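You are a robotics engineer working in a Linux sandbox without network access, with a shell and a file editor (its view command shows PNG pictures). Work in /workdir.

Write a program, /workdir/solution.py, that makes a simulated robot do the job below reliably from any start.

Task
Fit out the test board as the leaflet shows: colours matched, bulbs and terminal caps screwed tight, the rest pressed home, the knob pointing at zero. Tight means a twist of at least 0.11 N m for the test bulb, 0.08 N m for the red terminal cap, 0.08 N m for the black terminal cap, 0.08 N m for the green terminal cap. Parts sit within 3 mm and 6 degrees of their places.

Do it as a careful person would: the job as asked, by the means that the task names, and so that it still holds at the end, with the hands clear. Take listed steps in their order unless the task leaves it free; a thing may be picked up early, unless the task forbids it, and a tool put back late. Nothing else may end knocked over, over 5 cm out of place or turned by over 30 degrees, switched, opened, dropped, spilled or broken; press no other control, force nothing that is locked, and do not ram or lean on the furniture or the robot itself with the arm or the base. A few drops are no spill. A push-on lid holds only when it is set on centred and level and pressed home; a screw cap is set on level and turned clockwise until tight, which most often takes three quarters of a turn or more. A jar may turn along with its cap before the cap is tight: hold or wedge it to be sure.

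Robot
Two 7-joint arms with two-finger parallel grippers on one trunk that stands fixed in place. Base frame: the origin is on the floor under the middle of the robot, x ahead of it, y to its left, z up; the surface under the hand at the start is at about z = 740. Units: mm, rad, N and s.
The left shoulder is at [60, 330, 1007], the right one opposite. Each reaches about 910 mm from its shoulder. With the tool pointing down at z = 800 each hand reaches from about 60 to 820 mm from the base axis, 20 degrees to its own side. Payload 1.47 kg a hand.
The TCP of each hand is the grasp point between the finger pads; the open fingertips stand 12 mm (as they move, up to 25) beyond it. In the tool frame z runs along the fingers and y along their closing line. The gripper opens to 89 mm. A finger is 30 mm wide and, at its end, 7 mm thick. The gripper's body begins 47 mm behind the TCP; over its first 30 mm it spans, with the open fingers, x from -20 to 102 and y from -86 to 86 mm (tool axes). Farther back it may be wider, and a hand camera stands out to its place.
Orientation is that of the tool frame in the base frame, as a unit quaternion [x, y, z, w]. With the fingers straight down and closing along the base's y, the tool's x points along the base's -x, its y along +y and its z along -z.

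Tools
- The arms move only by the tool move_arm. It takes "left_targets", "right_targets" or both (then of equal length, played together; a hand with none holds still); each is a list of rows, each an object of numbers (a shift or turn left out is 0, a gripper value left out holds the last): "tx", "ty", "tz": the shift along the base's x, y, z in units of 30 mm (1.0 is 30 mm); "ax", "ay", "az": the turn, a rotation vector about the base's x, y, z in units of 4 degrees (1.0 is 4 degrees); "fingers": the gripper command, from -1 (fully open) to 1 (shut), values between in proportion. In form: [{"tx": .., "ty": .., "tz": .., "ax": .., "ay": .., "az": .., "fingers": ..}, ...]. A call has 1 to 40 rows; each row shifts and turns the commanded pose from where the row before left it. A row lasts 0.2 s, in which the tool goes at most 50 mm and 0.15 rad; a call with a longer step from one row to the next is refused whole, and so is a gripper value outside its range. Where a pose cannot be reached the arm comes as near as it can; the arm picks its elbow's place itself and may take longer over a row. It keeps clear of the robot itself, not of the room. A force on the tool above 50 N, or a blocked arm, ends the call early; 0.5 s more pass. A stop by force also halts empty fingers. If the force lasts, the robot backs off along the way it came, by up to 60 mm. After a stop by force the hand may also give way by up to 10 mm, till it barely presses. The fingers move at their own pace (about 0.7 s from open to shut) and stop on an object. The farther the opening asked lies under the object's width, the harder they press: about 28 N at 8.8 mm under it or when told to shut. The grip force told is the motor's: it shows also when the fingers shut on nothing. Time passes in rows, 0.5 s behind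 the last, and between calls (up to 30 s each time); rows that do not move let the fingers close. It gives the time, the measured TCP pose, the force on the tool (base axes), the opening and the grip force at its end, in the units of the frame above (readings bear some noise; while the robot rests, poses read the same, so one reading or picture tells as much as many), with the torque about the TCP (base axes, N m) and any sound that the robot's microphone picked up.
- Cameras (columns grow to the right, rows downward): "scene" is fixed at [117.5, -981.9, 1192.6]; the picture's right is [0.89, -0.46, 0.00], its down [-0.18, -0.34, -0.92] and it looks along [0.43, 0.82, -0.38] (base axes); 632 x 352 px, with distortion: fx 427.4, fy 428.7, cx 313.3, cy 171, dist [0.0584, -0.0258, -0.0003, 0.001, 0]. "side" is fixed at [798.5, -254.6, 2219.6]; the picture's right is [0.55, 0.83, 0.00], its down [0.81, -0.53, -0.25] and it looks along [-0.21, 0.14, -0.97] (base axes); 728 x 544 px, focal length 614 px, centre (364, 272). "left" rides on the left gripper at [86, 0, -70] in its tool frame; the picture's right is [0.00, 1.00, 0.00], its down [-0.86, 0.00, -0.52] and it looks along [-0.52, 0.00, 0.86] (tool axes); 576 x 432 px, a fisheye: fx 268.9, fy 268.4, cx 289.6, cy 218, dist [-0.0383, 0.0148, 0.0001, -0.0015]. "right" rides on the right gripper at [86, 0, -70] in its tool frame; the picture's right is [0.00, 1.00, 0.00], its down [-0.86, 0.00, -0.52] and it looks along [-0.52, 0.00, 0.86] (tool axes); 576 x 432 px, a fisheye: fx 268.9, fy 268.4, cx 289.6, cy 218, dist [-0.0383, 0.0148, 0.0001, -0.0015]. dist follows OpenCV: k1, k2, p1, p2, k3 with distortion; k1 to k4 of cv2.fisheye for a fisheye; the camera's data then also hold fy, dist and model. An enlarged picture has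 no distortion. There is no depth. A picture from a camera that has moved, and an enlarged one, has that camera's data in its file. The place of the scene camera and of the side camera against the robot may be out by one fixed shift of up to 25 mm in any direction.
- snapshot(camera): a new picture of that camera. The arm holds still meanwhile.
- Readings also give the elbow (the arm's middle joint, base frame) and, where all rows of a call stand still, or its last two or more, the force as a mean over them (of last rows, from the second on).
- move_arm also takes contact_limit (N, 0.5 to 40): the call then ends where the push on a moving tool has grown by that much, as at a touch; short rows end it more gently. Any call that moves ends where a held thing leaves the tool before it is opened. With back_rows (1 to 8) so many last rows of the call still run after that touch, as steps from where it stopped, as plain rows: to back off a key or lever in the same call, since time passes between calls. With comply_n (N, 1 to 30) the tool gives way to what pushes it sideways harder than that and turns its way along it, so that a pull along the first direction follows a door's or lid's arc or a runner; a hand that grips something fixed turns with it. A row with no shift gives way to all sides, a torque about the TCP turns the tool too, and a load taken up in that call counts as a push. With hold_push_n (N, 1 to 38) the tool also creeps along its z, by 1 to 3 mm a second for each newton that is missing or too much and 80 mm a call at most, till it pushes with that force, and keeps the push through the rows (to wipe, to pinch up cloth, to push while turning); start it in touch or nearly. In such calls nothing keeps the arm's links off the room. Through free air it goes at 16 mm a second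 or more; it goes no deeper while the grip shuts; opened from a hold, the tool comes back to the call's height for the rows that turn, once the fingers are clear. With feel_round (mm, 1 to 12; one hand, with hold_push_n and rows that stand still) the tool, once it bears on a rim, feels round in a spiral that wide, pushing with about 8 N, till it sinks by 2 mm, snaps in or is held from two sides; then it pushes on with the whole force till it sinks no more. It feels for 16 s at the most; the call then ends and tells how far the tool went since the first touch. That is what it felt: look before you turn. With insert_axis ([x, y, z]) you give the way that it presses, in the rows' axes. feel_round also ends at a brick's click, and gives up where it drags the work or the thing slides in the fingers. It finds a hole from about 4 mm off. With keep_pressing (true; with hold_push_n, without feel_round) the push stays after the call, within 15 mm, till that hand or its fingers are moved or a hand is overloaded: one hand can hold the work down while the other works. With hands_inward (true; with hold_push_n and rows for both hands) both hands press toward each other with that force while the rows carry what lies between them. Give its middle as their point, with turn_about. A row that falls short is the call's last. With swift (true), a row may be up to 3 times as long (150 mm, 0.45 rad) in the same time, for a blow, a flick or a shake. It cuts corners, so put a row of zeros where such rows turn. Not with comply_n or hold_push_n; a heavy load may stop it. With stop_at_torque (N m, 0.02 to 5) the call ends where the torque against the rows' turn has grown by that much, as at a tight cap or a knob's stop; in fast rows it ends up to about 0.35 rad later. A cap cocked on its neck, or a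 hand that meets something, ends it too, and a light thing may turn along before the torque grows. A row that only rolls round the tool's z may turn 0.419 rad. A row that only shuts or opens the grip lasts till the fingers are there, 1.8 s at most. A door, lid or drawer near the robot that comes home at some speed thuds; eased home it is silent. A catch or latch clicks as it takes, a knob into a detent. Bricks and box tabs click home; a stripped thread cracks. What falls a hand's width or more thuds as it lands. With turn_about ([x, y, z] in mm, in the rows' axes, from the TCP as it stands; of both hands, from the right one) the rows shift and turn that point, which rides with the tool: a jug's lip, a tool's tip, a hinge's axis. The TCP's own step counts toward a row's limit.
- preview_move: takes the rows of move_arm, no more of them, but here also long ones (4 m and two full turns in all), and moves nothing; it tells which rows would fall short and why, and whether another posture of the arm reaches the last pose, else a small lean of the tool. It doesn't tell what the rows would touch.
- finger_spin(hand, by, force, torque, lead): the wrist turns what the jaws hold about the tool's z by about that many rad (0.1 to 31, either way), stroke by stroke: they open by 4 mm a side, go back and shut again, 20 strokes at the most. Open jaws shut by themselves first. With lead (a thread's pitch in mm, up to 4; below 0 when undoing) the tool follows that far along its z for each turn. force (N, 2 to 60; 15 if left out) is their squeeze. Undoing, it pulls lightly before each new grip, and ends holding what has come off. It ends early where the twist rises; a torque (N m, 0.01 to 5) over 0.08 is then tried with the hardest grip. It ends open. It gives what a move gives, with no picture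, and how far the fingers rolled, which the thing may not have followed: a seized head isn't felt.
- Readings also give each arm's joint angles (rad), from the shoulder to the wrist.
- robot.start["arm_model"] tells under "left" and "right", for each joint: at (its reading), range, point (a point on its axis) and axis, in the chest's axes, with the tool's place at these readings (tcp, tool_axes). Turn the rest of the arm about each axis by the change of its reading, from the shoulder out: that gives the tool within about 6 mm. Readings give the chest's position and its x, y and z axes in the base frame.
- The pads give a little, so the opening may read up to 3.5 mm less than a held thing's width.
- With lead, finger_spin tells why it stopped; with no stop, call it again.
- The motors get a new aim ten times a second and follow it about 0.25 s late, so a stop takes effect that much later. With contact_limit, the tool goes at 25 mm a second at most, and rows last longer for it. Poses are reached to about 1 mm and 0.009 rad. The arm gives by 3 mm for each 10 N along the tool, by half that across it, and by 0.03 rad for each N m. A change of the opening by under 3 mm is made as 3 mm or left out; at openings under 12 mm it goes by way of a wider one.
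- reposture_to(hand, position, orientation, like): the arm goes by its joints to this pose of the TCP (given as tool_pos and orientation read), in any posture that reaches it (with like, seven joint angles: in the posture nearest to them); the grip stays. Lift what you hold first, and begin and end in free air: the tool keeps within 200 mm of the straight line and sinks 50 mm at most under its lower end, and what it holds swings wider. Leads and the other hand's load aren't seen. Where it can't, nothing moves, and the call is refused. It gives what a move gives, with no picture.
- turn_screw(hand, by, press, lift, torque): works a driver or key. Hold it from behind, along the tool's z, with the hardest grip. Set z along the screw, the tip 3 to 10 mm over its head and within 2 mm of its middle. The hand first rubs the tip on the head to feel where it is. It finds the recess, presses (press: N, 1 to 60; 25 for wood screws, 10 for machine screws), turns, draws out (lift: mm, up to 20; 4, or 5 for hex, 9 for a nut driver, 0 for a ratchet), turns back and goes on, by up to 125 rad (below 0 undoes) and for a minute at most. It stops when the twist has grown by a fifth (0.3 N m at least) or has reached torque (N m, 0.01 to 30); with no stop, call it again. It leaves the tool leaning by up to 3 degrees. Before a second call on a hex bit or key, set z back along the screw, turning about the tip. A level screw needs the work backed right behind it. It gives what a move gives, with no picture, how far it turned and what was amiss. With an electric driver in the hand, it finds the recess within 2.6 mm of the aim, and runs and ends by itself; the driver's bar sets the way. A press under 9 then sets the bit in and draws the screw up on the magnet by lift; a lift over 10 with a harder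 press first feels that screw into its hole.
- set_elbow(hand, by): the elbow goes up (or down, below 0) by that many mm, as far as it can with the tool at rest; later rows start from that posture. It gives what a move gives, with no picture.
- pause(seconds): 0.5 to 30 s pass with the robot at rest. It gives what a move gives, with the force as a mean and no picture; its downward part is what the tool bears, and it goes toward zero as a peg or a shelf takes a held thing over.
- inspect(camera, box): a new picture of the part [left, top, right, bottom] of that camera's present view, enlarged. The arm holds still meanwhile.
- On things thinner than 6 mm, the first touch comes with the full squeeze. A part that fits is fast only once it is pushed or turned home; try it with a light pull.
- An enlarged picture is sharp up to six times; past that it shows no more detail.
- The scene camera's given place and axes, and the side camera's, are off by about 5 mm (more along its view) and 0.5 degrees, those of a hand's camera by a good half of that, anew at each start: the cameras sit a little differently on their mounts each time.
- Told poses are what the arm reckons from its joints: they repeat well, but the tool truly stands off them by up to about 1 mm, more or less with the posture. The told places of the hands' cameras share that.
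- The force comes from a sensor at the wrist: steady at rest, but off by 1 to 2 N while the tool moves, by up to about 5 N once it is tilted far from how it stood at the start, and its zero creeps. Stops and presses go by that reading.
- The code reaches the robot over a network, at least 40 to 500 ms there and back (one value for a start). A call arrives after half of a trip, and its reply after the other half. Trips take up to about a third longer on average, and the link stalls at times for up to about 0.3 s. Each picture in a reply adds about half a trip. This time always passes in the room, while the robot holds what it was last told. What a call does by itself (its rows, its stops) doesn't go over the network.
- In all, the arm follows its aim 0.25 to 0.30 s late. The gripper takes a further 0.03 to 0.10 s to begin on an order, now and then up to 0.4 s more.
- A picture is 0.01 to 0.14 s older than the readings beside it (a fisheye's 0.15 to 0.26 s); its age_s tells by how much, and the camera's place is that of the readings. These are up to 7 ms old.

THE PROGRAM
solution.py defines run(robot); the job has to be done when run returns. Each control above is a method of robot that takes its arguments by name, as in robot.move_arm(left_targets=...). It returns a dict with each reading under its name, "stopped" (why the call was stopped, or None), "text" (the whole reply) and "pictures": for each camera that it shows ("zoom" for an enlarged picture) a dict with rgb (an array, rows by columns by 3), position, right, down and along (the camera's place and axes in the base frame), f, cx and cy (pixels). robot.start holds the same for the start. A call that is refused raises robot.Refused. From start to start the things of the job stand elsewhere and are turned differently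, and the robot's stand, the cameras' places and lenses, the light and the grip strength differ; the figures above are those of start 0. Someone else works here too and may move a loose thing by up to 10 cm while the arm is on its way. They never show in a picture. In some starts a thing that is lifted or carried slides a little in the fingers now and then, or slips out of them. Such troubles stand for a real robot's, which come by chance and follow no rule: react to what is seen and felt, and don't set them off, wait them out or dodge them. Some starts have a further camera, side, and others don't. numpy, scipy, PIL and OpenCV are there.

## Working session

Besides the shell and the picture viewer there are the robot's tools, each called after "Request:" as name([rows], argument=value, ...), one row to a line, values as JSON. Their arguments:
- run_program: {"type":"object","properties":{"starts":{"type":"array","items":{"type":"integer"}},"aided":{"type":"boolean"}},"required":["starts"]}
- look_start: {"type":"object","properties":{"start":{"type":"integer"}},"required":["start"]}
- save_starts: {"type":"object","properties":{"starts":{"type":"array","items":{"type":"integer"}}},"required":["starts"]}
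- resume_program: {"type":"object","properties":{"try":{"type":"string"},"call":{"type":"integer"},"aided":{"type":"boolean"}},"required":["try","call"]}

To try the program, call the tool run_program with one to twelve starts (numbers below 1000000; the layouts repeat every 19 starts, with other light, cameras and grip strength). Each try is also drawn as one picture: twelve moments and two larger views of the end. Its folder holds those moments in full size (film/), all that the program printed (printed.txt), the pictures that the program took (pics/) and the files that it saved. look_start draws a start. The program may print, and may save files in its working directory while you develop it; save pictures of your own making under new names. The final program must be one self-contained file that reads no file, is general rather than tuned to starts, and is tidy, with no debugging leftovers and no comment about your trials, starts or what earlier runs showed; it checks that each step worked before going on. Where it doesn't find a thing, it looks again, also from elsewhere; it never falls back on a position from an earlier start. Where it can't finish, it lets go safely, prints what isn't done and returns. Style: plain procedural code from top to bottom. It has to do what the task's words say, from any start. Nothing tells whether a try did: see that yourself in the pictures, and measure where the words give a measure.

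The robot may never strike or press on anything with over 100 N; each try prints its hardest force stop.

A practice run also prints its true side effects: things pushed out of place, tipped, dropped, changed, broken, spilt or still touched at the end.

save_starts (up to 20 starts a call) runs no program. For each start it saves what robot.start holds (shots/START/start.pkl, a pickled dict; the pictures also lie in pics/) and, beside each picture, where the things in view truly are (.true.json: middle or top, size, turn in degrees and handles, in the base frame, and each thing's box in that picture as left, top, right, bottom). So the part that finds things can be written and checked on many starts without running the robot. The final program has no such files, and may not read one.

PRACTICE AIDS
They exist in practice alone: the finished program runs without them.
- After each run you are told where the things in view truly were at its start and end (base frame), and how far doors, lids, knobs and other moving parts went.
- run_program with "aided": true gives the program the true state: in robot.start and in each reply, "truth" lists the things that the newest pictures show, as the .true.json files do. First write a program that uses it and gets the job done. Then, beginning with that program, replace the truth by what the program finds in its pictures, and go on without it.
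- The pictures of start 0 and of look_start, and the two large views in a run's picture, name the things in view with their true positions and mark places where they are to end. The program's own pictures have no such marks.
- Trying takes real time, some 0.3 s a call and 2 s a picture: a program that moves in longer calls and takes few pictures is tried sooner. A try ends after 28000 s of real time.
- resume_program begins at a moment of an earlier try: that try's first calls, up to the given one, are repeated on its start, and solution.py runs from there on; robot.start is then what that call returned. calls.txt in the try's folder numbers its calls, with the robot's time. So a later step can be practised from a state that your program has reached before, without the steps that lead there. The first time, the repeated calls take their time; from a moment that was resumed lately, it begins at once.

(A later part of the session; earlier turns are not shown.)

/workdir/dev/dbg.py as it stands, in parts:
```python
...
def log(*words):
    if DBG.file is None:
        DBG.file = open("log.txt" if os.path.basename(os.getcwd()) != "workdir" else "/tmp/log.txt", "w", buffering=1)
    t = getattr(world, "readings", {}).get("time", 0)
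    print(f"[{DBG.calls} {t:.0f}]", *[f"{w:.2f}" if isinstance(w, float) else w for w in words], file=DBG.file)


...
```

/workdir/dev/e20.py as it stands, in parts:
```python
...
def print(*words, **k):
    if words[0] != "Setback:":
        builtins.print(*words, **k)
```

Request:
run_program(starts=[0,1,3,4,5,7,8,9,11,12,13,18])

```text
start 0: the program ran to its end; ended at 2942 s after 1270 calls; force stops 0; side effects: none; picture: runs/055_start0/film.png
truly, at the start (base frame, mm): test bulb middle [682.0, 314.0, 759.0], turned 134.0 degrees; test bulb middle [727.0, 92.0, 759.0], turned 22.0 degrees; fuse carrier middle [353.0, -230.0, 752.0], turned 28.0 degrees; fuse carrier middle [809.0, -402.0, 752.0], turned -63.0 degrees; black capacitor middle [352.0, 219.0, 752.0], turned 66.0 degrees; shorting link middle [377.0, -90.0, 746.0], turned 131.0 degrees; yellow capacitor middle [750.0, 236.0, 753.0], turned -98.0 degrees; shorting link middle [383.0, 406.0, 746.0], turned 158.0 degrees; blue capacitor middle [312.0, 41.0, 755.0], turned 123.0 degrees; shorting link middle [584.0, 431.0, 746.0], turned 65.0 degrees; red capacitor middle [533.0, 172.0, 756.0], turned 55.0 degrees; shorting link middle [512.0, 399.0, 746.0], turned 169.0 degrees; regulator knob middle [403.0, -356.0, 749.0], turned -16.0 degrees; orange lens middle [678.0, -295.0, 748.0], turned -98.0 degrees; green lens middle [505.0, -600.0, 748.0], turned -159.0 degrees; red terminal cap middle [533.0, -312.0, 749.0], turned 167.0 degrees
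truly, at the end (base frame, mm): test bulb middle [135.0, -157.0, 64.0], turned -9.0 degrees; test bulb middle [599.0, 85.0, 816.0], turned 14.0 degrees; fuse carrier middle [596.0, -145.0, 796.0], turned -90.0 degrees; fuse carrier middle [596.0, -200.0, 796.0], turned -90.0 degrees; black capacitor middle [531.0, 93.0, 805.0], turned -90.0 degrees; shorting link middle [466.0, 37.0, 793.0], turned 90.0 degrees; yellow capacitor middle [531.0, 37.0, 807.0], turned -90.0 degrees; shorting link middle [448.0, -75.0, 793.0], turned -90.0 degrees; blue capacitor middle [531.0, -19.0, 808.0], turned -90.0 degrees; shorting link middle [447.0, 93.0, 793.0], turned -90.0 degrees; red capacitor middle [531.0, -75.0, 810.0], turned 90.0 degrees; shorting link middle [467.0, -19.0, 793.0], turned -90.0 degrees; regulator knob middle [403.0, -356.0, 749.0], turned -16.0 degrees; orange lens middle [678.0, -295.0, 748.0], turned -98.0 degrees; green lens middle [505.0, -600.0, 748.0], turned -159.0 degrees; red terminal cap middle [510.0, -274.0, 749.0], turned -179.0 degrees
Not done: bulb
cpu 356

start 1: the program ran to its end; ended at 2737 s after 1194 calls; force stops 0; side effects: tb link3 on the floor; picture: runs/055_start1/film.png
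truly, at the start (base frame, mm): test bulb middle [853.0, 258.0, 759.0], turned 64.0 degrees; test bulb middle [779.0, 150.0, 759.0], turned -40.0 degrees; fuse carrier middle [553.0, -390.0, 752.0], turned 111.0 degrees; fuse carrier middle [467.0, -291.0, 752.0], turned -52.0 degrees; black capacitor middle [699.0, 126.0, 752.0], turned -105.0 degrees; shorting link middle [447.0, 69.0, 746.0], turned -75.0 degrees; yellow capacitor middle [601.0, 135.0, 753.0], turned 96.0 degrees; shorting link middle [778.0, 391.0, 746.0], turned 28.0 degrees; blue capacitor middle [813.0, 38.0, 755.0], turned 149.0 degrees; shorting link middle [564.0, 402.0, 746.0], turned -123.0 degrees; red capacitor middle [441.0, 185.0, 756.0], turned -59.0 degrees; shorting link middle [543.0, 107.0, 746.0], turned -98.0 degrees; regulator knob middle [512.0, -465.0, 749.0], turned -40.0 degrees; orange lens middle [597.0, -490.0, 748.0], turned -23.0 degrees; green lens middle [622.0, -579.0, 748.0], turned 117.0 degrees; red terminal cap middle [586.0, -308.0, 749.0], turned -104.0 degrees
truly, at the end (base frame, mm): test bulb middle [699.0, 35.0, 816.0], turned 70.0 degrees; test bulb middle [699.0, -45.0, 816.0], turned -40.0 degrees; fuse carrier middle [697.0, -250.0, 796.0], turned 90.0 degrees; fuse carrier middle [697.0, -195.0, 796.0], turned 90.0 degrees; black capacitor middle [631.0, 43.0, 805.0], turned 90.0 degrees; shorting link middle [547.0, 43.0, 793.0], turned 90.0 degrees; yellow capacitor middle [632.0, -13.0, 807.0], turned 90.0 degrees; shorting link middle [567.0, -69.0, 793.0], turned 90.0 degrees; blue capacitor middle [631.0, -69.0, 808.0], turned 90.0 degrees; shorting link middle [567.0, -13.0, 793.0], turned -90.0 degrees; red capacitor middle [631.0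, -124.0, 810.0], turned 90.0 degrees; shorting link middle [117.0, 1085.0, 6.0], turned 84.0 degrees; regulator knob middle [512.0, -465.0, 749.0], turned -40.0 degrees; orange lens middle [597.0, -490.0, 748.0], turned -23.0 degrees; green lens middle [622.0, -579.0, 748.0], turned 117.0 degrees; red terminal cap middle [586.0, -308.0, 749.0], turned -104.0 degrees
Not done: link
cpu 203

start 3: the program ran to its end; ended at 1964 s after 1048 calls; force stops 0; side effects: tb link1 is still touched; picture: runs/055_start3/film.png
truly, at the start (base frame, mm): test bulb middle [729.0, 316.0, 759.0], turned -168.0 degrees; test bulb middle [610.0, 185.0, 782.0], turned -90.0 degrees; fuse carrier middle [427.0, -464.0, 752.0], turned 122.0 degrees; fuse carrier middle [593.0, -575.0, 752.0], turned -87.0 degrees; black capacitor middle [461.0, 410.0, 752.0], turned 97.0 degrees; shorting link middle [746.0, 179.0, 746.0], turned 119.0 degrees; yellow capacitor middle [327.0, 50.0, 753.0], turned 143.0 degrees; shorting link middle [579.0, 339.0, 746.0], turned 112.0 degrees; blue capacitor middle [463.0, 107.0, 755.0], turned -89.0 degrees; shorting link middle [371.0, 385.0, 746.0], turned -159.0 degrees; red capacitor middle [321.0, 257.0, 756.0], turned 27.0 degrees; shorting link middle [334.0, 146.0, 746.0], turned -152.0 degrees; regulator knob middle [504.0, -447.0, 749.0], turned -100.0 degrees; orange lens middle [380.0, -372.0, 748.0], turned -155.0 degrees; green lens middle [376.0, -334.0, 748.0], turned 146.0 degrees; red terminal cap middle [347.0, -285.0, 749.0], turned 33.0 degrees
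truly, at the end (base frame, mm): test bulb middle [599.0, -45.0, 816.0], turned 8.0 degrees; test bulb middle [599.0, 35.0, 816.0], turned -86.0 degrees; fuse carrier middle [597.0, -250.0, 796.0], turned -90.0 degrees; fuse carrier middle [596.0, -195.0, 797.0], turned 90.0 degrees; black capacitor middle [531.0, 43.0, 805.0], turned -90.0 degrees; shorting link middle [447.0, 43.0, 793.0], turned 90.0 degrees; yellow capacitor middle [531.0, -13.0, 807.0], turned -90.0 degrees; shorting link middle [106.0, -26.0, 146.0], turned -121.0 degrees; blue capacitor middle [531.0, -69.0, 808.0], turned 90.0 degrees; shorting link middle [467.0, -13.0, 793.0], turned -90.0 degrees; red capacitor middle [531.0, -125.0, 810.0], turned 90.0 degrees; shorting link middle [329.0, -726.0, 746.0], turned -122.0 degrees; regulator knob middle [504.0, -447.0, 749.0], turned -100.0 degrees; orange lens middle [380.0, -372.0, 748.0], turned -155.0 degrees; green lens middle [376.0, -334.0, 748.0], turned 146.0 degrees; red terminal cap middle [347.0, -285.0, 749.0], turned 33.0 degrees
Not done: link, link
cpu 175

start 4: the program ran to its end; ended at 2667 s after 1344 calls; force stops 1, the hardest at 50 N; side effects: none; picture: runs/055_start4/film.png
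truly, at the start (base frame, mm): test bulb middle [739.0, 418.0, 764.0], turned -38.0 degrees; test bulb middle [852.0, 343.0, 759.0], turned -13.0 degrees; fuse carrier middle [683.0, -298.0, 754.0], turned -8.0 degrees; fuse carrier middle [404.0, -207.0, 752.0], turned -79.0 degrees; black capacitor middle [527.0, 312.0, 752.0], turned -75.0 degrees; shorting link middle [431.0, 601.0, 746.0], turned -40.0 degrees; yellow capacitor middle [667.0, 313.0, 753.0], turned 68.0 degrees; shorting link middle [513.0, 562.0, 746.0], turned -14.0 degrees; blue capacitor middle [715.0, 289.0, 755.0], turned 84.0 degrees; shorting link middle [652.0, 588.0, 746.0], turned 155.0 degrees; red capacitor middle [755.0, 544.0, 756.0], turned -58.0 degrees; shorting link middle [404.0, 267.0, 746.0], turned -24.0 degrees; regulator knob middle [476.0, -164.0, 749.0], turned -113.0 degrees; orange lens middle [394.0, -23.0, 748.0], turned -81.0 degrees; green lens middle [664.0, -378.0, 748.0], turned 96.0 degrees; red terminal cap middle [411.0, -102.0, 749.0], turned 99.0 degrees
truly, at the end (base frame, mm): test bulb middle [649.0, 235.0, 816.0], turned 139.0 degrees; test bulb middle [649.0, 155.0, 816.0], turned 44.0 degrees; fuse carrier middle [646.0, 5.0, 796.0], turned 90.0 degrees; fuse carrier middle [646.0, -50.0, 796.0], turned -90.0 degrees; black capacitor middle [612.0, 315.0, 753.0], turned 166.0 degrees; shorting link middle [516.0, 187.0, 793.0], turned 90.0 degrees; yellow capacitor middle [581.0, 187.0, 807.0], turned -90.0 degrees; shorting link middle [497.0, 243.0, 793.0], turned -90.0 degrees; blue capacitor middle [581.0, 131.0, 808.0], turned 90.0 degrees; shorting link middle [550.0, 233.0, 778.0], turned 101.0 degrees; red capacitor middle [581.0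, 75.0, 810.0], turned -90.0 degrees; shorting link middle [400.0, 225.0, 757.0], turned 74.0 degrees; regulator knob middle [476.0, -164.0, 749.0], turned -113.0 degrees; orange lens middle [349.0, -3.0, 748.0], turned -64.0 degrees; green lens middle [664.0, -378.0, 748.0], turned 96.0 degrees; red terminal cap middle [410.0, -109.0, 749.0], turned 106.0 degrees
Not done: link, link
cpu 388

start 5: the program ran to its end; ended at 2042 s after 1131 calls; force stops 1, the hardest at 50 N; side effects: tb bulb0 broken; picture: runs/055_start5/film.png
truly, at the start (base frame, mm): test bulb middle [701.0, 327.0, 759.0], turned 106.0 degrees; test bulb middle [612.0, 217.0, 759.0], turned 49.0 degrees; fuse carrier middle [585.0, -514.0, 752.0], turned 58.0 degrees; fuse carrier middle [344.0, -332.0, 752.0], turned 151.0 degrees; black capacitor middle [740.0, 197.0, 752.0], turned -163.0 degrees; shorting link middle [360.0, 101.0, 746.0], turned 61.0 degrees; yellow capacitor middle [683.0, 418.0, 753.0], turned -89.0 degrees; shorting link middle [416.0, 216.0, 746.0], turned -34.0 degrees; blue capacitor middle [363.0, 13.0, 755.0], turned 95.0 degrees; shorting link middle [392.0, 478.0, 746.0], turned -146.0 degrees; red capacitor middle [526.0, 497.0, 756.0], turned 111.0 degrees; shorting link middle [342.0, 388.0, 746.0], turned 121.0 degrees; regulator knob middle [484.0, -317.0, 749.0], turned 73.0 degrees; orange lens middle [360.0, -89.0, 748.0], turned -173.0 degrees; green lens middle [573.0, -239.0, 748.0], turned -157.0 degrees; red terminal cap middle [347.0, -252.0, 749.0], turned 175.0 degrees
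truly, at the end (base frame, mm): test bulb middle [-8386.0, -901.0, -60011.0], turned 95.0 degrees; test bulb middle [599.0, 135.0, 816.0], turned 1.0 degrees; fuse carrier middle [596.0, -95.0, 796.0], turned -90.0 degrees; fuse carrier middle [596.0, -150.0, 796.0], turned -90.0 degrees; black capacitor middle [531.0, 143.0, 805.0], turned -90.0 degrees; shorting link middle [447.0, 143.0, 793.0], turned 90.0 degrees; yellow capacitor middle [531.0, 87.0, 807.0], turned -90.0 degrees; shorting link middle [466.0, 31.0, 793.0], turned -90.0 degrees; blue capacitor middle [114.0, 123.0, 61.0], turned 60.0 degrees; shorting link middle [466.0, 87.0, 793.0], turned 90.0 degrees; red capacitor middle [531.0, -26.0, 810.0], turned -90.0 degrees; shorting link middle [448.0, -25.0, 793.0], turned 90.0 degrees; regulator knob middle [469.0, -315.0, 749.0], turned 61.0 degrees; orange lens middle [360.0, -89.0, 748.0], turned -173.0 degrees; green lens middle [573.0, -239.0, 748.0], turned -157.0 degrees; red terminal cap middle [347.0, -252.0, 749.0], turned 175.0 degrees
Not done: bulb, blue capacitor
cpu 267

start 7: the program ran to its end; ended at 3061 s after 1207 calls; force stops 1, the hardest at 50 N; side effects: tb link3 on the floor; picture: runs/055_start7/film.png
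truly, at the start (base frame, mm): test bulb middle [739.0, 583.0, 759.0], turned -154.0 degrees; test bulb middle [660.0, 385.0, 782.0], turned -90.0 degrees; fuse carrier middle [745.0, -139.0, 752.0], turned -22.0 degrees; fuse carrier middle [628.0, -386.0, 752.0], turned -176.0 degrees; black capacitor middle [396.0, 461.0, 752.0], turned -71.0 degrees; shorting link middle [414.0, 299.0, 746.0], turned -102.0 degrees; yellow capacitor middle [419.0, 52.0, 753.0], turned -97.0 degrees; shorting link middle [378.0, 384.0, 746.0], turned 44.0 degrees; blue capacitor middle [425.0, 225.0, 755.0], turned -111.0 degrees; shorting link middle [731.0, 328.0, 746.0], turned 74.0 degrees; red capacitor middle [468.0, 553.0, 756.0], turned 127.0 degrees; shorting link middle [727.0, 175.0, 746.0], turned 143.0 degrees; regulator knob middle [542.0, -297.0, 749.0], turned 94.0 degrees; orange lens middle [496.0, -252.0, 748.0], turned 27.0 degrees; green lens middle [447.0, -162.0, 748.0], turned 74.0 degrees; red terminal cap middle [415.0, -209.0, 749.0], turned -72.0 degrees
truly, at the end (base frame, mm): test bulb middle [649.0, 155.0, 816.0], turned 61.0 degrees; test bulb middle [649.0, 235.0, 816.0], turned -81.0 degrees; fuse carrier middle [646.0, -50.0, 796.0], turned -90.0 degrees; fuse carrier middle [646.0, 5.0, 796.0], turned -90.0 degrees; black capacitor middle [581.0, 243.0, 805.0], turned 90.0 degrees; shorting link middle [557.0, 160.0, 778.0], turned 119.0 degrees; yellow capacitor middle [581.0, 187.0, 807.0], turned -90.0 degrees; shorting link middle [516.0, 187.0, 793.0], turned 90.0 degrees; blue capacitor middle [581.0, 131.0, 808.0], turned -90.0 degrees; shorting link middle [497.0, 243.0, 793.0], turned -90.0 degrees; red capacitor middle [581.0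, 75.0, 810.0], turned 90.0 degrees; shorting link middle [260.0, -372.0, 17.0], turned 89.0 degrees; regulator knob middle [542.0, -294.0, 749.0], turned 89.0 degrees; orange lens middle [496.0, -252.0, 748.0], turned 27.0 degrees; green lens middle [447.0, -162.0, 748.0], turned 74.0 degrees; red terminal cap middle [415.0, -209.0, 749.0], turned -72.0 degrees
Not done: link, link
cpu 700

start 8: the program ran to its end; ended at 2277 s after 1234 calls; force stops 0; side effects: tb lens orange on the floor; picture: runs/055_start8/film.png
truly, at the start (base frame, mm): test bulb middle [841.0, 262.0, 759.0], turned -34.0 degrees; test bulb middle [734.0, 291.0, 758.0], turned 61.0 degrees; fuse carrier middle [386.0, -306.0, 752.0], turned -2.0 degrees; fuse carrier middle [443.0, -244.0, 752.0], turned -168.0 degrees; black capacitor middle [795.0, 412.0, 752.0], turned 11.0 degrees; shorting link middle [390.0, 282.0, 746.0], turned 10.0 degrees; yellow capacitor middle [473.0, 531.0, 753.0], turned 178.0 degrees; shorting link middle [433.0, 39.0, 746.0], turned -15.0 degrees; blue capacitor middle [578.0, 536.0, 755.0], turned -82.0 degrees; shorting link middle [422.0, 124.0, 746.0], turned 124.0 degrees; red capacitor middle [676.0, 527.0, 756.0], turned 21.0 degrees; shorting link middle [412.0, 205.0, 746.0], turned 176.0 degrees; regulator knob middle [517.0, -247.0, 749.0], turned -103.0 degrees; orange lens middle [374.0, -106.0, 748.0], turned -131.0 degrees; green lens middle [440.0, -330.0, 748.0], turned -178.0 degrees; red terminal cap middle [420.0, -67.0, 749.0], turned 101.0 degrees
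truly, at the end (base frame, mm): test bulb middle [649.0, 105.0, 816.0], turned -13.0 degrees; test bulb middle [649.0, 185.0, 816.0], turned 126.0 degrees; fuse carrier middle [647.0, -45.0, 796.0], turned -90.0 degrees; fuse carrier middle [647.0, -100.0, 796.0], turned -90.0 degrees; black capacitor middle [581.0, 193.0, 805.0], turned -90.0 degrees; shorting link middle [497.0, 25.0, 793.0], turned -90.0 degrees; yellow capacitor middle [581.0, 136.0, 807.0], turned -90.0 degrees; shorting link middle [516.0, 81.0, 793.0], turned 90.0 degrees; blue capacitor middle [581.0, 80.0, 808.0], turned 90.0 degrees; shorting link middle [516.0, 137.0, 793.0], turned 90.0 degrees; red capacitor middle [581.0, 25.0, 810.0], turned -90.0 degrees; shorting link middle [497.0, 193.0, 793.0], turned -89.0 degrees; regulator knob middle [526.0, -265.0, 749.0], turned -125.0 degrees; orange lens middle [686.0, -110.0, 8.0], turned -78.0 degrees; green lens middle [440.0, -330.0, 748.0], turned -178.0 degrees; red terminal cap middle [381.0, -105.0, 749.0], turned 153.0 degrees
The board is fitted out.
cpu 327

start 9: the program ran to its end; ended at 2320 s after 1269 calls; force stops 0; side effects: tb bulb0 on the floor; picture: runs/055_start9/film.png
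truly, at the start (base frame, mm): test bulb middle [587.0, 373.0, 759.0], turned 166.0 degrees; test bulb middle [710.0, 185.0, 782.0], turned -90.0 degrees; fuse carrier middle [662.0, -323.0, 752.0], turned -21.0 degrees; fuse carrier middle [459.0, -185.0, 752.0], turned -6.0 degrees; black capacitor middle [570.0, 131.0, 752.0], turned 87.0 degrees; shorting link middle [820.0, 228.0, 746.0], turned -123.0 degrees; yellow capacitor middle [627.0, 128.0, 753.0], turned 116.0 degrees; shorting link middle [846.0, 157.0, 746.0], turned 150.0 degrees; blue capacitor middle [450.0, 113.0, 755.0], turned -2.0 degrees; shorting link middle [766.0, 116.0, 746.0], turned -109.0 degrees; red capacitor middle [412.0, 39.0, 756.0], turned 105.0 degrees; shorting link middle [836.0, 70.0, 746.0], turned 149.0 degrees; regulator knob middle [598.0, -436.0, 749.0], turned -74.0 degrees; orange lens middle [469.0, -289.0, 748.0], turned -107.0 degrees; green lens middle [442.0, -328.0, 748.0], turned -145.0 degrees; red terminal cap middle [516.0, -332.0, 749.0], turned -114.0 degrees
truly, at the end (base frame, mm): test bulb middle [285.0, -73.0, 19.0], turned 159.0 degrees; test bulb middle [699.0, 35.0, 816.0], turned -85.0 degrees; fuse carrier middle [697.0, -250.0, 796.0], turned 90.0 degrees; fuse carrier middle [696.0, -195.0, 796.0], turned -90.0 degrees; black capacitor middle [631.0, 43.0, 805.0], turned -90.0 degrees; shorting link middle [566.0, -13.0, 793.0], turned -90.0 degrees; yellow capacitor middle [631.0, -13.0, 807.0], turned 90.0 degrees; shorting link middle [547.0, 43.0, 793.0], turned 90.0 degrees; blue capacitor middle [631.0, -69.0, 808.0], turned -90.0 degrees; shorting link middle [547.0, -125.0, 793.0], turned -89.0 degrees; red capacitor middle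 [631.0, -125.0, 810.0], turned -90.0 degrees; shorting link middle [567.0, -69.0, 793.0], turned 90.0 degrees; regulator knob middle [598.0, -436.0, 749.0], turned -74.0 degrees; orange lens middle [469.0, -289.0, 748.0], turned -107.0 degrees; green lens middle [442.0, -328.0, 748.0], turned -145.0 degrees; red terminal cap middle [516.0, -332.0, 749.0], turned -114.0 degrees
Not done: bulb
cpu 330

start 11: the program ran to its end; ended at 1980 s after 1065 calls; force stops 0; side effects: none; picture: runs/055_start11/film.png
truly, at the start (base frame, mm): test bulb middle [684.0, 473.0, 759.0], turned -114.0 degrees; test bulb middle [633.0, 231.0, 758.0], turned -149.0 degrees; fuse carrier middle [760.0, -61.0, 752.0], turned 63.0 degrees; fuse carrier middle [471.0, -407.0, 752.0], turned 51.0 degrees; black capacitor middle [756.0, 337.0, 752.0], turned -100.0 degrees; shorting link middle [426.0, 205.0, 746.0], turned 15.0 degrees; yellow capacitor middle [503.0, 452.0, 753.0], turned -53.0 degrees; shorting link middle [367.0, 408.0, 746.0], turned -130.0 degrees; blue capacitor middle [418.0, 509.0, 755.0], turned 32.0 degrees; shorting link middle [762.0, 139.0, 746.0], turned 5.0 degrees; red capacitor middle [568.0, 480.0, 756.0], turned -89.0 degrees; shorting link middle [415.0, 418.0, 746.0], turned 43.0 degrees; regulator knob middle [574.0, -328.0, 749.0], turned -78.0 degrees; orange lens middle [672.0, -454.0, 748.0], turned -162.0 degrees; green lens middle [765.0, -129.0, 748.0], turned 153.0 degrees; red terminal cap middle [491.0, -271.0, 749.0], turned -47.0 degrees
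truly, at the end (base frame, mm): test bulb middle [649.0, 55.0, 816.0], turned 22.0 degrees; test bulb middle [649.0, 135.0, 816.0], turned 70.0 degrees; fuse carrier middle [646.0, -150.0, 796.0], turned -90.0 degrees; fuse carrier middle [647.0, -95.0, 796.0], turned 90.0 degrees; black capacitor middle [581.0, 143.0, 805.0], turned 90.0 degrees; shorting link middle [497.0, 143.0, 793.0], turned 90.0 degrees; yellow capacitor middle [581.0, 87.0, 807.0], turned 90.0 degrees; shorting link middle [497.0, 4.0, 789.0], turned -160.0 degrees; blue capacitor middle [581.0, 31.0, 808.0], turned 90.0 degrees; shorting link middle [516.0, 87.0, 793.0], turned 90.0 degrees; red capacitor middle [581.0, -25.0, 810.0], turned 90.0 degrees; shorting link middle [516.0, 31.0, 793.0], turned -90.0 degrees; regulator knob middle [574.0, -328.0, 749.0], turned -78.0 degrees; orange lens middle [672.0, -454.0, 748.0], turned -162.0 degrees; green lens middle [765.0, -129.0, 748.0], turned 153.0 degrees; red terminal cap middle [491.0, -271.0, 749.0], turned -47.0 degrees
Not done: link
cpu 175

start 12: the program ran to its end; ended at 1995 s after 1059 calls; force stops 1, the hardest at 50 N; side effects: none; picture: runs/055_start12/film.png
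truly, at the start (base frame, mm): test bulb middle [518.0, 280.0, 759.0], turned 161.0 degrees; test bulb middle [720.0, 225.0, 758.0], turned -85.0 degrees; fuse carrier middle [491.0, -435.0, 752.0], turned 1.0 degrees; fuse carrier middle [619.0, -417.0, 752.0], turned -160.0 degrees; black capacitor middle [373.0, 420.0, 752.0], turned -5.0 degrees; shorting link middle [871.0, 305.0, 746.0], turned 128.0 degrees; yellow capacitor middle [392.0, 36.0, 753.0], turned -67.0 degrees; shorting link middle [610.0, 254.0, 746.0], turned -168.0 degrees; blue capacitor middle [594.0, 555.0, 755.0], turned -41.0 degrees; shorting link middle [787.0, 398.0, 746.0], turned -72.0 degrees; red capacitor middle [416.0, 232.0, 756.0], turned 156.0 degrees; shorting link middle [808.0, 283.0, 746.0], turned 148.0 degrees; regulator knob middle [482.0, -336.0, 749.0], turned -43.0 degrees; orange lens middle [538.0, -225.0, 748.0], turned 0.0 degrees; green lens middle [600.0, -186.0, 748.0], turned -174.0 degrees; red terminal cap middle [411.0, -48.0, 749.0], turned -29.0 degrees
truly, at the end (base frame, mm): test bulb middle [649.0, 105.0, 816.0], turned -1.0 degrees; test bulb middle [649.0, 185.0, 816.0], turned 18.0 degrees; fuse carrier middle [646.0, -45.0, 796.0], turned -90.0 degrees; fuse carrier middle [646.0, -100.0, 796.0], turned -90.0 degrees; black capacitor middle [581.0, 193.0, 805.0], turned 90.0 degrees; shorting link middle [516.0, 137.0, 793.0], turned -89.0 degrees; yellow capacitor middle [581.0, 137.0, 807.0], turned 90.0 degrees; shorting link middle [497.0, 25.0, 793.0], turned -90.0 degrees; blue capacitor middle [581.0, 81.0, 808.0], turned -90.0 degrees; shorting link middle [516.0, 81.0, 793.0], turned 90.0 degrees; red capacitor middle [581.0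, 25.0, 810.0], turned -90.0 degrees; shorting link middle [497.0, 193.0, 793.0], turned 90.0 degrees; regulator knob middle [482.0, -336.0, 749.0], turned -43.0 degrees; orange lens middle [538.0, -225.0, 748.0], turned 0.0 degrees; green lens middle [632.0, -156.0, 748.0], turned 128.0 degrees; red terminal cap middle [363.0, -97.0, 749.0], turned 38.0 degrees
The board is fitted out.
cpu 207

start 13: the program ran to its end; ended at 2145 s after 1122 calls; force stops 0; side effects: tb capacitor yellow on the floor; picture: runs/055_start13/film.png
truly, at the start (base frame, mm): test bulb middle [660.0, 275.0, 782.0], turned -90.0 degrees; test bulb middle [802.0, 245.0, 759.0], turned 83.0 degrees; fuse carrier middle [405.0, -596.0, 752.0], turned 59.0 degrees; fuse carrier middle [425.0, -203.0, 752.0], turned -14.0 degrees; black capacitor middle [361.0, 222.0, 752.0], turned 80.0 degrees; shorting link middle [507.0, 127.0, 746.0], turned 36.0 degrees; yellow capacitor middle [494.0, 417.0, 753.0], turned 152.0 degrees; shorting link middle [435.0, 129.0, 746.0], turned 167.0 degrees; blue capacitor middle [435.0, 8.0, 755.0], turned 92.0 degrees; shorting link middle [400.0, 76.0, 746.0], turned 90.0 degrees; red capacitor middle [574.0, 406.0, 756.0], turned -83.0 degrees; shorting link middle [401.0, -72.0, 746.0], turned -40.0 degrees; regulator knob middle [490.0, -411.0, 749.0], turned 82.0 degrees; orange lens middle [615.0, -529.0, 748.0], turned -165.0 degrees; green lens middle [444.0, -432.0, 748.0], turned -100.0 degrees; red terminal cap middle [518.0, -322.0, 749.0], turned 144.0 degrees
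truly, at the end (base frame, mm): test bulb middle [649.0, 35.0, 816.0], turned -112.0 degrees; test bulb middle [649.0, -45.0, 816.0], turned 60.0 degrees; fuse carrier middle [647.0, -250.0, 796.0], turned -90.0 degrees; fuse carrier middle [647.0, -195.0, 796.0], turned 90.0 degrees; black capacitor middle [581.0, 43.0, 805.0], turned -90.0 degrees; shorting link middle [498.0, -125.0, 793.0], turned 90.0 degrees; yellow capacitor middle [699.0, -84.0, 14.0], turned -20.0 degrees; shorting link middle [517.0, -69.0, 793.0], turned 90.0 degrees; blue capacitor middle [581.0, -69.0, 808.0], turned -90.0 degrees; shorting link middle [517.0, -13.0, 793.0], turned -90.0 degrees; red capacitor middle [581.0, -125.0, 810.0], turned -90.0 degrees; shorting link middle [497.0, 43.0, 793.0], turned -90.0 degrees; regulator knob middle [490.0, -411.0, 749.0], turned 82.0 degrees; orange lens middle [615.0, -529.0, 748.0], turned -165.0 degrees; green lens middle [444.0, -432.0, 748.0], turned -100.0 degrees; red terminal cap middle [515.0, -322.0, 749.0], turned 146.0 degrees
Not done: yellow capacitor
cpu 192

start 18: the program ran to its end; ended at 2576 s after 1223 calls; force stops 0; side effects: none; picture: runs/055_start18/film.png
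truly, at the start (base frame, mm): test bulb middle [710.0, 425.0, 782.0], turned -90.0 degrees; test bulb middle [710.0, 335.0, 782.0], turned -90.0 degrees; fuse carrier middle [772.0, -431.0, 752.0], turned -105.0 degrees; fuse carrier middle [519.0, -214.0, 752.0], turned -79.0 degrees; black capacitor middle [812.0, 229.0, 752.0], turned -24.0 degrees; shorting link middle [451.0, 298.0, 746.0], turned -47.0 degrees; yellow capacitor middle [477.0, 78.0, 753.0], turned 162.0 degrees; shorting link middle [809.0, 388.0, 746.0], turned -24.0 degrees; blue capacitor middle [458.0, 167.0, 755.0], turned 97.0 degrees; shorting link middle [876.0, 300.0, 746.0], turned -101.0 degrees; red capacitor middle [646.0, 270.0, 756.0], turned 78.0 degrees; shorting link middle [543.0, 257.0, 746.0], turned -155.0 degrees; regulator knob middle [604.0, -284.0, 749.0], turned -98.0 degrees; orange lens middle [817.0, -279.0, 748.0], turned -88.0 degrees; green lens middle [592.0, -184.0, 748.0], turned 124.0 degrees; red terminal cap middle [455.0, -105.0, 749.0], turned 139.0 degrees
truly, at the end (base frame, mm): test bulb middle [699.0, 105.0, 816.0], turned -55.0 degrees; test bulb middle [699.0, 185.0, 816.0], turned -81.0 degrees; fuse carrier middle [696.0, -100.0, 797.0], turned -90.0 degrees; fuse carrier middle [696.0, -45.0, 796.0], turned -90.0 degrees; black capacitor middle [631.0, 193.0, 805.0], turned -90.0 degrees; shorting link middle [547.0, 193.0, 793.0], turned -90.0 degrees; yellow capacitor middle [631.0, 138.0, 807.0], turned 90.0 degrees; shorting link middle [590.0, 381.0, 775.0], turned 93.0 degrees; blue capacitor middle [631.0, 81.0, 808.0], turned 90.0 degrees; shorting link middle [604.0, 61.0, 778.0], turned 144.0 degrees; red capacitor middle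 [631.0, 25.0, 810.0], turned -90.0 degrees; shorting link middle [566.0, 137.0, 793.0], turned 90.0 degrees; regulator knob middle [604.0, -284.0, 749.0], turned -98.0 degrees; orange lens middle [817.0, -279.0, 748.0], turned -88.0 degrees; green lens middle [592.0, -184.0, 748.0], turned 124.0 degrees; red terminal cap middle [455.0, -105.0, 749.0], turned 139.0 degrees
Not done: link, link
cpu 546
```

```bash
cd /workdir; cat > dev/dropres.py <<'E'
import glob,re,sys,collections
tab=collections.defaultdict(list)
for f in sorted(glob.glob(f'/workdir/runs/{sys.argv[1]}_*/log.txt')):
    L=open(f).read().split('\n'); out=[]
    for i,l in enumerate(L):
        m=re.search(r'^\[(\d+) \d+\] DROP (\d) (.*) \| (-?\d+) (\d)',l)
        if not m: continue
        name=m.group(3)
        j=next(k for k in range(i,len(L)) if 'RESULT' in L[k])
        p=next((k for k in range(i,j) if re.search(r' (PICK|DRAG) ',L[k])),j)
        fo=[L[k] for k in range(i,p) if 'found' in L[k] and name in L[k]]
        where='-'
        if fo:
            v=[float(x) for x in re.search(r'found[^\[]*\[([^\]]*)\]',fo[-1]).group(1).split()]
            where='T' if v[2]<762 else 'B'
        sb=sum('SETBACK' in L[k] for k in range(i,j))-1
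        ok=L[j].endswith('True')
        out.append(f"{m.group(1)}:v{m.group(2)}{name[:4]}@{m.group(4)}{where}{sb or ''}{'' if ok else '!FAIL'}")
        tab[m.group(2)].append(where)
    print(f.split('/')[-2][9:],' '.join(out))
for v in sorted(tab): print(v,collections.Counter(tab[v]))
E
python3 dev/dropres.py 055; grep -m2 found runs/055_start0/log.txt
```

```text
0 78:v2fuse@228B1 189:v1fuse@254T1 277:v0bulb@134- 458:v1blac@294B 523:v0yell@134T 591:v2blue@228B 671:v1red @254B 749:v0link@134B2 852:v2link@228B2 977:v1link@254B 1168:v0link@134B1
1 95:v1fuse@234B 181:v0fuse@34T 251:v2bulb@204B 344:v1bulb@234B 407:v0blac@34T 490:v2yell@204B 717:v0red @34T 777:v2link@204B3 917:v1link@234B 1003:v0link@34-1
11 91:v0fuse@84T 166:v2fuse@229B 245:v1bulb@244B 337:v0bulb@84T 393:v2blac@229B 464:v1yell@204T 550:v0blue@84T 618:v2red @229B 694:v1link@244T 775:v0link@84T 851:v2link@229-1
12 79:v1fuse@246T 152:v0fuse@86T 228:v2bulb@230B 299:v1bulb@246T 368:v0blac@86T 427:v2yell@230B 513:v1blue@206T 575:v0red @86T 665:v2link@230B1 763:v1link@206B 862:v0link@86T 969:v2link@230B1
13 82:v2fuse@228B1 188:v1fuse@204T 307:v2bulb@228B 368:v1blac@284T 433:v0yell@84-!FAIL 570:v2blue@228B 673:v1red @244B 740:v0link@84T 806:v2link@228B3 1057:v0link@84T
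18 91:v0fuse@36T 151:v2fuse@206B 296:v2blac@206B 382:v1yell@196B 458:v0blue@36T 537:v2red @206B 612:v1link@196- 715:v0link@36B 838:v2link@206B5!FAIL
3 90:v0fuse@134T 182:v2fuse@228B 268:v0bulb@134B 325:v2blac@228B 382:v1yell@294T 606:v2red @230B 680:v1link@296B2 765:v0link@136-
4 78:v0fuse@86T 166:v2fuse@231T 244:v1bulb@166T 325:v0bulb@86T1 412:v2blac@231B 510:v1yell@166T2 612:v0blue@86T 675:v2red @231B 739:v1link@206B 821:v0link@86T 885:v2link@231-7!FAIL
5 80:v0fuse@136T 153:v2fuse@231B 216:v1bulb@256- 396:v2blac@231B 480:v1yell@256T 564:v0blue@136-!FAIL 687:v2red @231B 769:v1link@256T 843:v0link@136B2 974:v2link@231T 1063:v1link@256T
7 78:v2fuse@229B 157:v1fuse@284T 272:v2bulb@229B 341:v1blac@284T 411:v0yell@84T 491:v2blue@229B 551:v1red @164B 637:v0link@84- 723:v2link@229B1
8 80:v0fuse@86T 161:v2fuse@230B1 256:v1bulb@246T 343:v0bulb@86T1 450:v2blac@230T1 541:v1yell@206B 610:v0blue@86T 674:v2red @230B 750:v1link@206T 820:v0link@86T 897:v2link@230T3 1146:v1link@286T
9 80:v0fuse@34T 152:v2fuse@204B2 263:v0bulb@34-!FAIL 419:v2blac@204B 484:v1yell@234B 567:v0blue@34T 632:v2red @204B 722:v1link@234B 809:v0link@34T 938:v2link@204B4 1199:v1link@234B
0 Counter({'T': 30, '-': 7, 'B': 5})
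1 Counter({'T': 19, 'B': 17, '-': 2})
2 Counter({'B': 39, 'T': 4, '-': 2})
[70 137]   found black capacitor [351.46 219.22 752.83] axis [ 0.4   0.91 -0.  ] share 0.57 fit 1.02
[70 137]   found knob [ 403.47 -355.36  749.27] axis [-0.01 -0.    1.  ] share 0.55 fit 1.09
```

```bash
cd /workdir; cat dev/src/g_find.py; sed -n 1,40p dev/ev.py
```

```text
# ---------------------------------------------------------------- finding the loose parts

PATCH_STEP = 1.25
GOOD_FIT = 1.05


def cast_onto(view, points, level):
    """Where points appear on a level plane as seen from a view's camera."""
    camera = eye(view)[:3, 3]
    rays = points - camera
    return camera[:2] + rays[:, :2] * (camera[2] - level) / np.maximum(-rays[:, 2:], 15)


def shows(view, point, radius):
    """Whether a view takes in all that lies within a radius of a point."""
    pixels = project(view, point + radius * np.array([X, Y, -X, -Y]))
    return bool(((pixels > 0) & (pixels < view.rgb.shape[1::-1])).all())


def on_board(spot):
    return spot[2] > world.board[2, 3]


def evidence(view, spot, reach, known, sought):
    """The colours round a spot, seen from above, and where they tell nothing: off the table and at known bodies.

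    For a spot on the board, only those of its bodies count that have the colour that is sought.
    """
    half = int((reach + 95) / PATCH_STEP)
    corner, shape = spot[:2] - half * PATCH_STEP, (2 * half + 1,) * 2
    rgb = overhead(view, view.rgb, corner, shape, PATCH_STEP, spot[2])
    usable = np.zeros(shape, np.uint8)
    paint(usable, (cast_onto(view, world.table_top, spot[2]) - corner)[:, ::-1] / PATCH_STEP, 1)
    bodies = [body for colour, body in world.clutter if colour == sought or not on_board(spot)]
    for hand, (place, width) in view.hands.items():
        bodies += [apply(place, body.points) for body in finger_solids(width) + PALM * (hand != view.hand)]
    for body in bodies + [apply(part.pose, part.kind.corners) for part in known]:
        paint(usable, (cast_onto(view, body, spot[2]) - corner)[:, ::-1] / PATCH_STEP, 0)
    usable = np.float32(cv2.erode(usable, np.ones((3, 3))) * np.isfinite(rgb[..., 0]))
    tone, doubt = tones(view, np.nan_to_num(rgb)), int(on_board(spot))

    @lru_cache(None)
    def like(colour):
        return np.float32(np.maximum((1 + doubt) * likeness(tone, colour) - doubt, -1) * usable)

    return SimpleNamespace(view=view, corner=corner, level=spot[2], usable=usable, colour=like)


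def match(kind, place, patches_seen, reach):
    """Slides a part's silhouettes over the patches. Gives the best pose, its score in square mm of
    matching colour, that score's share of the area in view, and the share of the area that is in view."""
    count = int(reach / PATCH_STEP)
    score, layers = np.zeros((2 * count + 1,) * 2, np.float32), []
    for patch in patches_seen:
        outlines = [(cast_onto(patch.view, apply(place, body.points), patch.level) - patch.corner) / PATCH_STEP
                    for body in kind.solids]
        low = np.maximum(np.vstack(outlines).min(0).astype(int), count)
        high = np.minimum(np.vstack(outlines).max(0).astype(int) + 2, len(patch.usable) - count)
        if (high - low).min() < 2:
            continue
        masks = {body.colour: np.zeros(high - low, np.float32) for body in kind.solids}
        for body, points in zip(kind.solids, outlines):
            paint(masks[body.colour], (points - low)[:, ::-1], 1)
        window = np.s_[low[0] - count:high[0] + count, low[1] - count:high[1] + count]
        for colour, mask in masks.items():
            colours = patch.colour(colour)[window]
            if colour != kind.colour:
                mask, colours = mask * (1 - masks[kind.colour]), np.maximum(colours, -0.3)
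            score += cv2.matchTemplate(colours, mask, cv2.TM_CCORR)
            layers.append((patch.usable[window], mask))
    i, j = np.unravel_index(score.argmax(), score.shape)
    in_view = sum((usable[i:i + len(mask), j:j + mask.shape[1]] * mask).sum() for usable, mask in layers)
    return SimpleNamespace(kind=kind, pose=shift(PATCH_STEP * np.array([i - count, j - count, 0])) @ place,
                           score=score.max() * PATCH_STEP ** 2 / len(patches_seen), share=score.max() / (in_view + 1),
                           in_view=in_view / (sum(mask.sum() for _, mask in layers) + 1))


def middle(part):
    return apply(part.pose, part.kind.middle)


def laid(kind, attitude, spot, level):
    """The pose of a part in this attitude, with its middle over a spot and its lowest point at a level."""
    lowest = apply(attitude, kind.corners)[:, 2].min()
    return shift([*(spot[:2] - apply(attitude, kind.middle)[:2]), level - lowest]) @ attitude


def rack_distance(spot):
    """How far a spot lies outside the nearest rack; below 0 within it."""
    return min((-cv2.pointPolygonTest(np.float32(rack[::2, :2]), spot[:2].tolist(), True) for rack in world.racks),
               default=np.inf)


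def levels_at(spot):
    """The heights over the table at which a part may rest at a spot."""
    if on_board(spot):
        return [BOARD_HEIGHT, BOARD_HEIGHT + 13]
    return [0] * bool(rack_distance(spot) > -25) + [RACK_HEIGHT] * bool(rack_distance(spot) < 10)


def usual_poses(kind, spot):
    """The ways in which a part mostly stands or lies at a spot."""
    if kind.small:
        ways = [(np.eye(4), level) for level in levels_at(spot)]
    else:
        rolls = (0, 90) if kind.family == "capacitor" else (0,)
        ways = [(turn(Z, yaw) @ turn(Y, tilt) @ turn(Z, roll), level)
                for yaw, tilt, roll, level in product(range(0, 360, 15), kind.rests, rolls, levels_at(spot))]
        if not on_board(spot) and rack_distance(spot) < (45 if kind.family == "capacitor" else 15):
            yaws = (0,) if kind.round else range(0, 180, 15)
            ways += [(turn(Z, yaw), 4.5 if kind is BULB else RACK_HEIGHT + kind.bottom) for yaw in yaws]
    return [laid(kind, attitude, spot, world.table + level) for attitude, level in ways]


def tumbled_poses(kind, spot):
    """Poses of all attitudes at a spot, in coarse steps."""
    steps = product(range(0, 360, 30), range(0, 181, 30), (0,) if kind.round else (0, 45, 90, 135), levels_at(spot))
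    return [laid(kind, turn(Z, yaw) @ turn(Y, tilt) @ turn(Z, roll), spot, world.table + level)
            for yaw, tilt, roll, level in steps if 0 < tilt < 180 or yaw < (1 if kind.round else 45)]


def level_axes(part):
    """Axes through a part's middle: z up, x along the part if it lies."""
    return frame(part.pose[:3, 2] if abs(part.pose[2, 2]) < 0.9 else part.pose[:3, 0], Z, middle(part))


def settle(part, views, spread=(2, 2, 0.3, 0.5, 0.5, 6)):
    """A part's pose fitted to the views, and how well it fits."""
    kind, sights, axes = part.kind, [(view, np.eye(4)) for view in views], level_axes(part)
    place, fit = refine(kind, part.pose, sights, axes, spread)
    if kind.family == "capacitor":
        return refine(kind, find_pins(kind, place, views), sights, axes, (0.5, 0.5, 0.2, 0.5, 0.5, 1))
    if kind.small and (kind.family != "lens" or abs(place[2, 2]) > 0.95):
        place = find_bore(kind, place, views)
    return aim_pointer(place, views[0]) if kind is KNOB and place[2, 2] > 0.7 and views else place, fit


def examine(part, views):
    """Settles a part as it is, and also in those other ways to rest that look much alike."""
    kind, corners, options = part.kind, apply(part.pose, part.kind.corners), [settle(part, views)]
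    if kind is LINK:
        reverse = settle(SimpleNamespace(kind=kind, pose=end_for_end(kind, part.pose)), views)
        return reverse if reverse[1] > options[0][1] + 0.15 else options[0]
    if not kind.small or options[0][1] < 0.3 or not any(in_plain_view(corners, view).mean() > 0.9 for view in views):
        return options[0]
    for tilt in kind.rests:
        for yaw in range(0, 360, 24 if 0 < tilt < 180 else 360):
            place = laid(kind, turn(Z, yaw) @ turn(Y, tilt), middle(part), corners[:, 2].min())
            place, fit = settle(SimpleNamespace(kind=kind, pose=place), views)
            options.append((place, fit - 0.07))
    log("      examine", kind.name, np.array([fit for _, fit in options]))  #DBG
    merits = [fit + 0.3 * np.mean([np.clip(bore_score(kind, place, view), 0, 1) for view in views])
              for place, fit in options]
    return settle(SimpleNamespace(kind=kind, pose=options[np.argmax(merits)][0]), views)


def plausibility(part):
    """1 for a part that rests on something; less if it hovers, pierces the table or is sunk into something."""
    points, body = apply(part.pose, part.kind.points), apply(part.pose, part.kind.solids[0].points)
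    sunk = np.mean(body[:, 2] < world.fixtures[cells(body)] - 2.5) + 0.5 * (points[:, 2].min() < world.table - 3)
    return max(1 - sunk, 0.1) * (0.8 if free(points - 3 * Z, 2) else 1)


def check_leaning(part, views):
    """Takes a part as leaning on something if that fits the views clearly better."""
    if len(views) > 1 and not part.kind.small:
        place, fit = settle(part, views, (3, 3, 4, 8, 10, 4))
        tilt = np.degrees(np.linalg.norm((place - part.pose)[:3, 2] if part.kind.round else twist(part.pose, place)))
        log("    leaning", part.kind.name, part.fit, fit, float(tilt), place[:3, 3] - part.pose[:3, 3])  #DBG
        sound = plausibility(SimpleNamespace(kind=part.kind, pose=place)) > 0.7 * plausibility(part)
        if sound and fit > part.fit + (0.08 if tilt > 3 else 0.25):
            part.pose, part.fit = place, fit


def views_of(views, spot, radius, most=3):
    """The views that show a spot most nearly from above."""
    showing = [view for view in views if shows(view, spot, radius)] or [view for view in views if shows(view, spot, 0)]
    return sorted(showing, key=lambda view: -unit(eye(view)[:3, 3] - spot)[2])[:most]


def gather(views, spot, reach, known, colour):
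    return [evidence(view, spot, reach, known, colour) for view in views_of(views, spot, 30)]


def matches(kinds, poses, views, spot, reach, known):
    """Kinds and poses whose silhouettes match the colours round a spot, those that explain most first."""
    patches_seen, found = gather(views, spot, reach, known, kinds[0].colour), []
    near = (slice(int(85 / PATCH_STEP), -int(85 / PATCH_STEP)),) * 2
    if sum(np.maximum(patch.colour(kinds[0].colour)[near], 0).sum() for patch in patches_seen) > 40 * len(patches_seen):
        for kind in kinds:
            rough = [match(kind, place, patches_seen, reach) for place in poses(kind, spot)]
            found += [match(kind, f.pose, patches_seen, 5) for f in sorted(rough, key=lambda f: -f.score)[:16]]
    return sorted((f for f in found if f.share > 0.35 and f.in_view > 0.35 and f.score > 90
                   and all(np.linalg.norm(middle(f) - middle(part)) > 15 for part in known)), key=lambda f: -f.score)


def polish(found, patches_seen):
    """A match turned and lifted in ever finer steps for as long as its silhouettes match better."""
    for size in (1, 1, 0.5, 0.5):
        for change in size * np.diag([0, 0, 5, 12, 12, 12])[2:]:
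            axes = level_axes(found)
            guesses = [axes @ small_move(way * change) @ inverse(axes) @ found.pose for way in (1, -1)]
            found = max(found, *(match(found.kind, place, patches_seen, 4) for place in guesses), key=lambda f: f.score)
    return found


def alike(first, second):
    """Whether two matches are of the same kind and in much the same attitude."""
    return (first.kind is second.kind and first.pose[:3, 2] @ second.pose[:3, 2] > 0.85
            and (first.kind.round or abs(first.pose[:3, 0] @ second.pose[:3, 0]) > 0.6))


def rivals(found):
    """The best few matches that differ from each other, of those that explain much the same as the first."""
    distinct = []
    for f in found:
        if (f.score > 0.65 * found[0].score and not any(alike(f, other) for other in distinct)
                and np.linalg.norm((middle(f) - middle(found[0]))[:2]) < found[0].kind.radius):
            distinct.append(f)
    return distinct[:5]


def explanations(kinds, views, spot, reach, known):
    """What the largest thing round a spot may be, as kinds with poses, the likeliest first.

    Tumbled poses are tried where no usual one fits well, and have to fit better.
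    """
    found = matches(kinds, usual_poses, views, spot, reach, known)
    if found:
        spot, reach = np.r_[middle(found[0])[:2], spot[2]], found[0].kind.radius
        found = rivals(matches(kinds, usual_poses, views, spot, reach, known))
    for f in found:
        f.pose, f.fit = examine(f, views_of(views, middle(f), f.kind.radius))
    for f in sorted(found, key=lambda f: -f.fit * np.sqrt(f.score))[:1]:
        check_leaning(f, views_of(views, middle(f), f.kind.radius))
    if all(f.fit < GOOD_FIT for f in found) and len(views_of(views, spot, 30)) > 1:
        for f in rivals(matches(kinds, tumbled_poses, views, spot, reach, known)):
            f = polish(f, gather(views, np.r_[middle(f)[:2], spot[2]], 20, known, f.kind.colour))
            for spread in ((2, 2, 3, 8, 8, 8), (1, 1, 1.5, 4, 4, 4)):
                f.pose, f.fit = settle(f, views_of(views, middle(f), f.kind.radius), spread)
            f.fit -= 0.15
            f.tumbled = True  #DBG
            found.append(f)
    for f in found:
        f.merit = f.fit * plausibility(f) * np.sqrt(f.score / max(other.score for other in found))
        log("    maybe", "T" * hasattr(f, "tumbled"), f.kind.name, middle(f), "axis", f.pose[:3, 2], "score", float(f.score), float(f.share), float(f.in_view), "fit", f.fit, "pl", float(plausibility(f)), "merit", float(f.merit))  #DBG
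    return sorted(found, key=lambda f: -f.merit)


def spots_of(views, colour):
    """Where the views show a colour on the open table: spots, each with how far the colour reaches round it."""
    open_table = footprint(world.table_top) & (world.fixtures < world.table + RACK_HEIGHT + 1)
    images = [likeness(tones(view, view.rgb), colour) for view in views]
    mask = np.any([mosaic(views, images, world.table + level) > 0.2 for level in (10, 30, 55)], axis=0)
    for patch in patches(opened(~opened(~mask, 3) & open_table, 4), 90):
        tiles = np.maximum(np.ceil(np.ptp(patch, axis=0) / 80), 1)
        tile_of = np.minimum((patch - patch.min(0)) // (np.ptp(patch, axis=0) / tiles + 0.01), tiles - 1) @ [100, 1]
        for points in (patch[tile_of == tile] for tile in np.unique(tile_of)):
            yield np.r_[(points.min(0) + points.max(0)) / 2, world.table + 12], np.ptp(points, axis=0).max() / 2 + 4


def detect(views, kinds, known):
    """The parts of these kinds, each kind as often as it is listed, that the views show besides the known ones.

    The board is searched only for what is not found on the table.
    """
    things, chosen = [], []
    board_spots = [(apply(world.board, [x, y, 12]), 64) for x in (-57, 57) for y in (-123, 0, 123)]
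    for colour in sorted({kind.colour for kind in kinds}):
        wanted = [kind for kind in kinds if kind.colour == colour]
        sorts = [kind for kind in KINDS if any(kind is k for k in wanted)]
        for spot, reach in [*spots_of(views, colour), *board_spots]:
            for _ in range(3):
                if on_board(spot) and sum(t[0].kind.colour == colour and t[0].fit > 0.7 for t in things) >= len(wanted):
                    break
                thing = explanations(sorts, views, spot, reach, known + [thing[0] for thing in things])
                if not thing or thing[0].fit < (0.52 if on_board(spot) else 0.45):
                    break
                things.append(thing)
    worth, best = np.zeros((len(things), len(kinds))), {}
    for (row, thing), (column, kind) in product(enumerate(things), enumerate(kinds)):
        best[row, column] = next((part for part in thing if part.kind is kind and part.fit > 0.45), None)
        if best[row, column] is not None:
            worth[row, column] = best[row, column].merit * np.sqrt(max(part.share for part in thing))
    for part in filter(None, (best[pair] for pair in zip(*linear_sum_assignment(-worth)))):
        chosen.append(SimpleNamespace(kind=part.kind, pose=part.pose, fit=part.fit, grip={}, done=False, setbacks=0))
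        log("  found", part.kind.name, middle(part), "axis", part.pose[:3, 2], "share", float(part.share), "fit", part.fit)  #DBG
    return chosen
import sys; sys.path.insert(0,'/workdir/dev')
from data import *
K={k.name:k for k in S.KINDS}
def events(run):
    out=[]
    with open(run+'/events.pkl','rb') as f:
        while True:
            try: out.append(pickle.load(f))
            except EOFError: return out
def setup(run):
    W.fixtures=np.full(S.MAP_SHAPE,740,np.float32)
    V=load(run); files=sorted(glob.glob(run+'/pics/*_zoom.png'),key=lambda f:int(f.split('/')[-1].split('_')[0]))
    def get(k):
        V[k].rgb=cv2.imread(files[k])[:,:,::-1].copy(); return V[k]
    me=W.mount_error; W.cast={}; S.balance_colours([get(k) for k in range(24)]); W.mount_error=me
    return get
def label(im,t): cv2.putText(im,t,(2,11),0,0.38,(255,255,0),1,cv2.LINE_AA); return im
if __name__=='__main__':
    run,size,cols=sys.argv[1],int(sys.argv[2]),int(sys.argv[3]); get=setup(run); calls=[int(a) for a in sys.argv[4:]]
    ims=[label(draw(get(k),K[e['kind']],e['pose'],size),f"{e['call']} {e['name']} {e['fit']:.2f}") for e in events(run) if e['call'] in calls for k in e['views']]
    mont(ims,cols,'/workdir/pics/a.png')
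```

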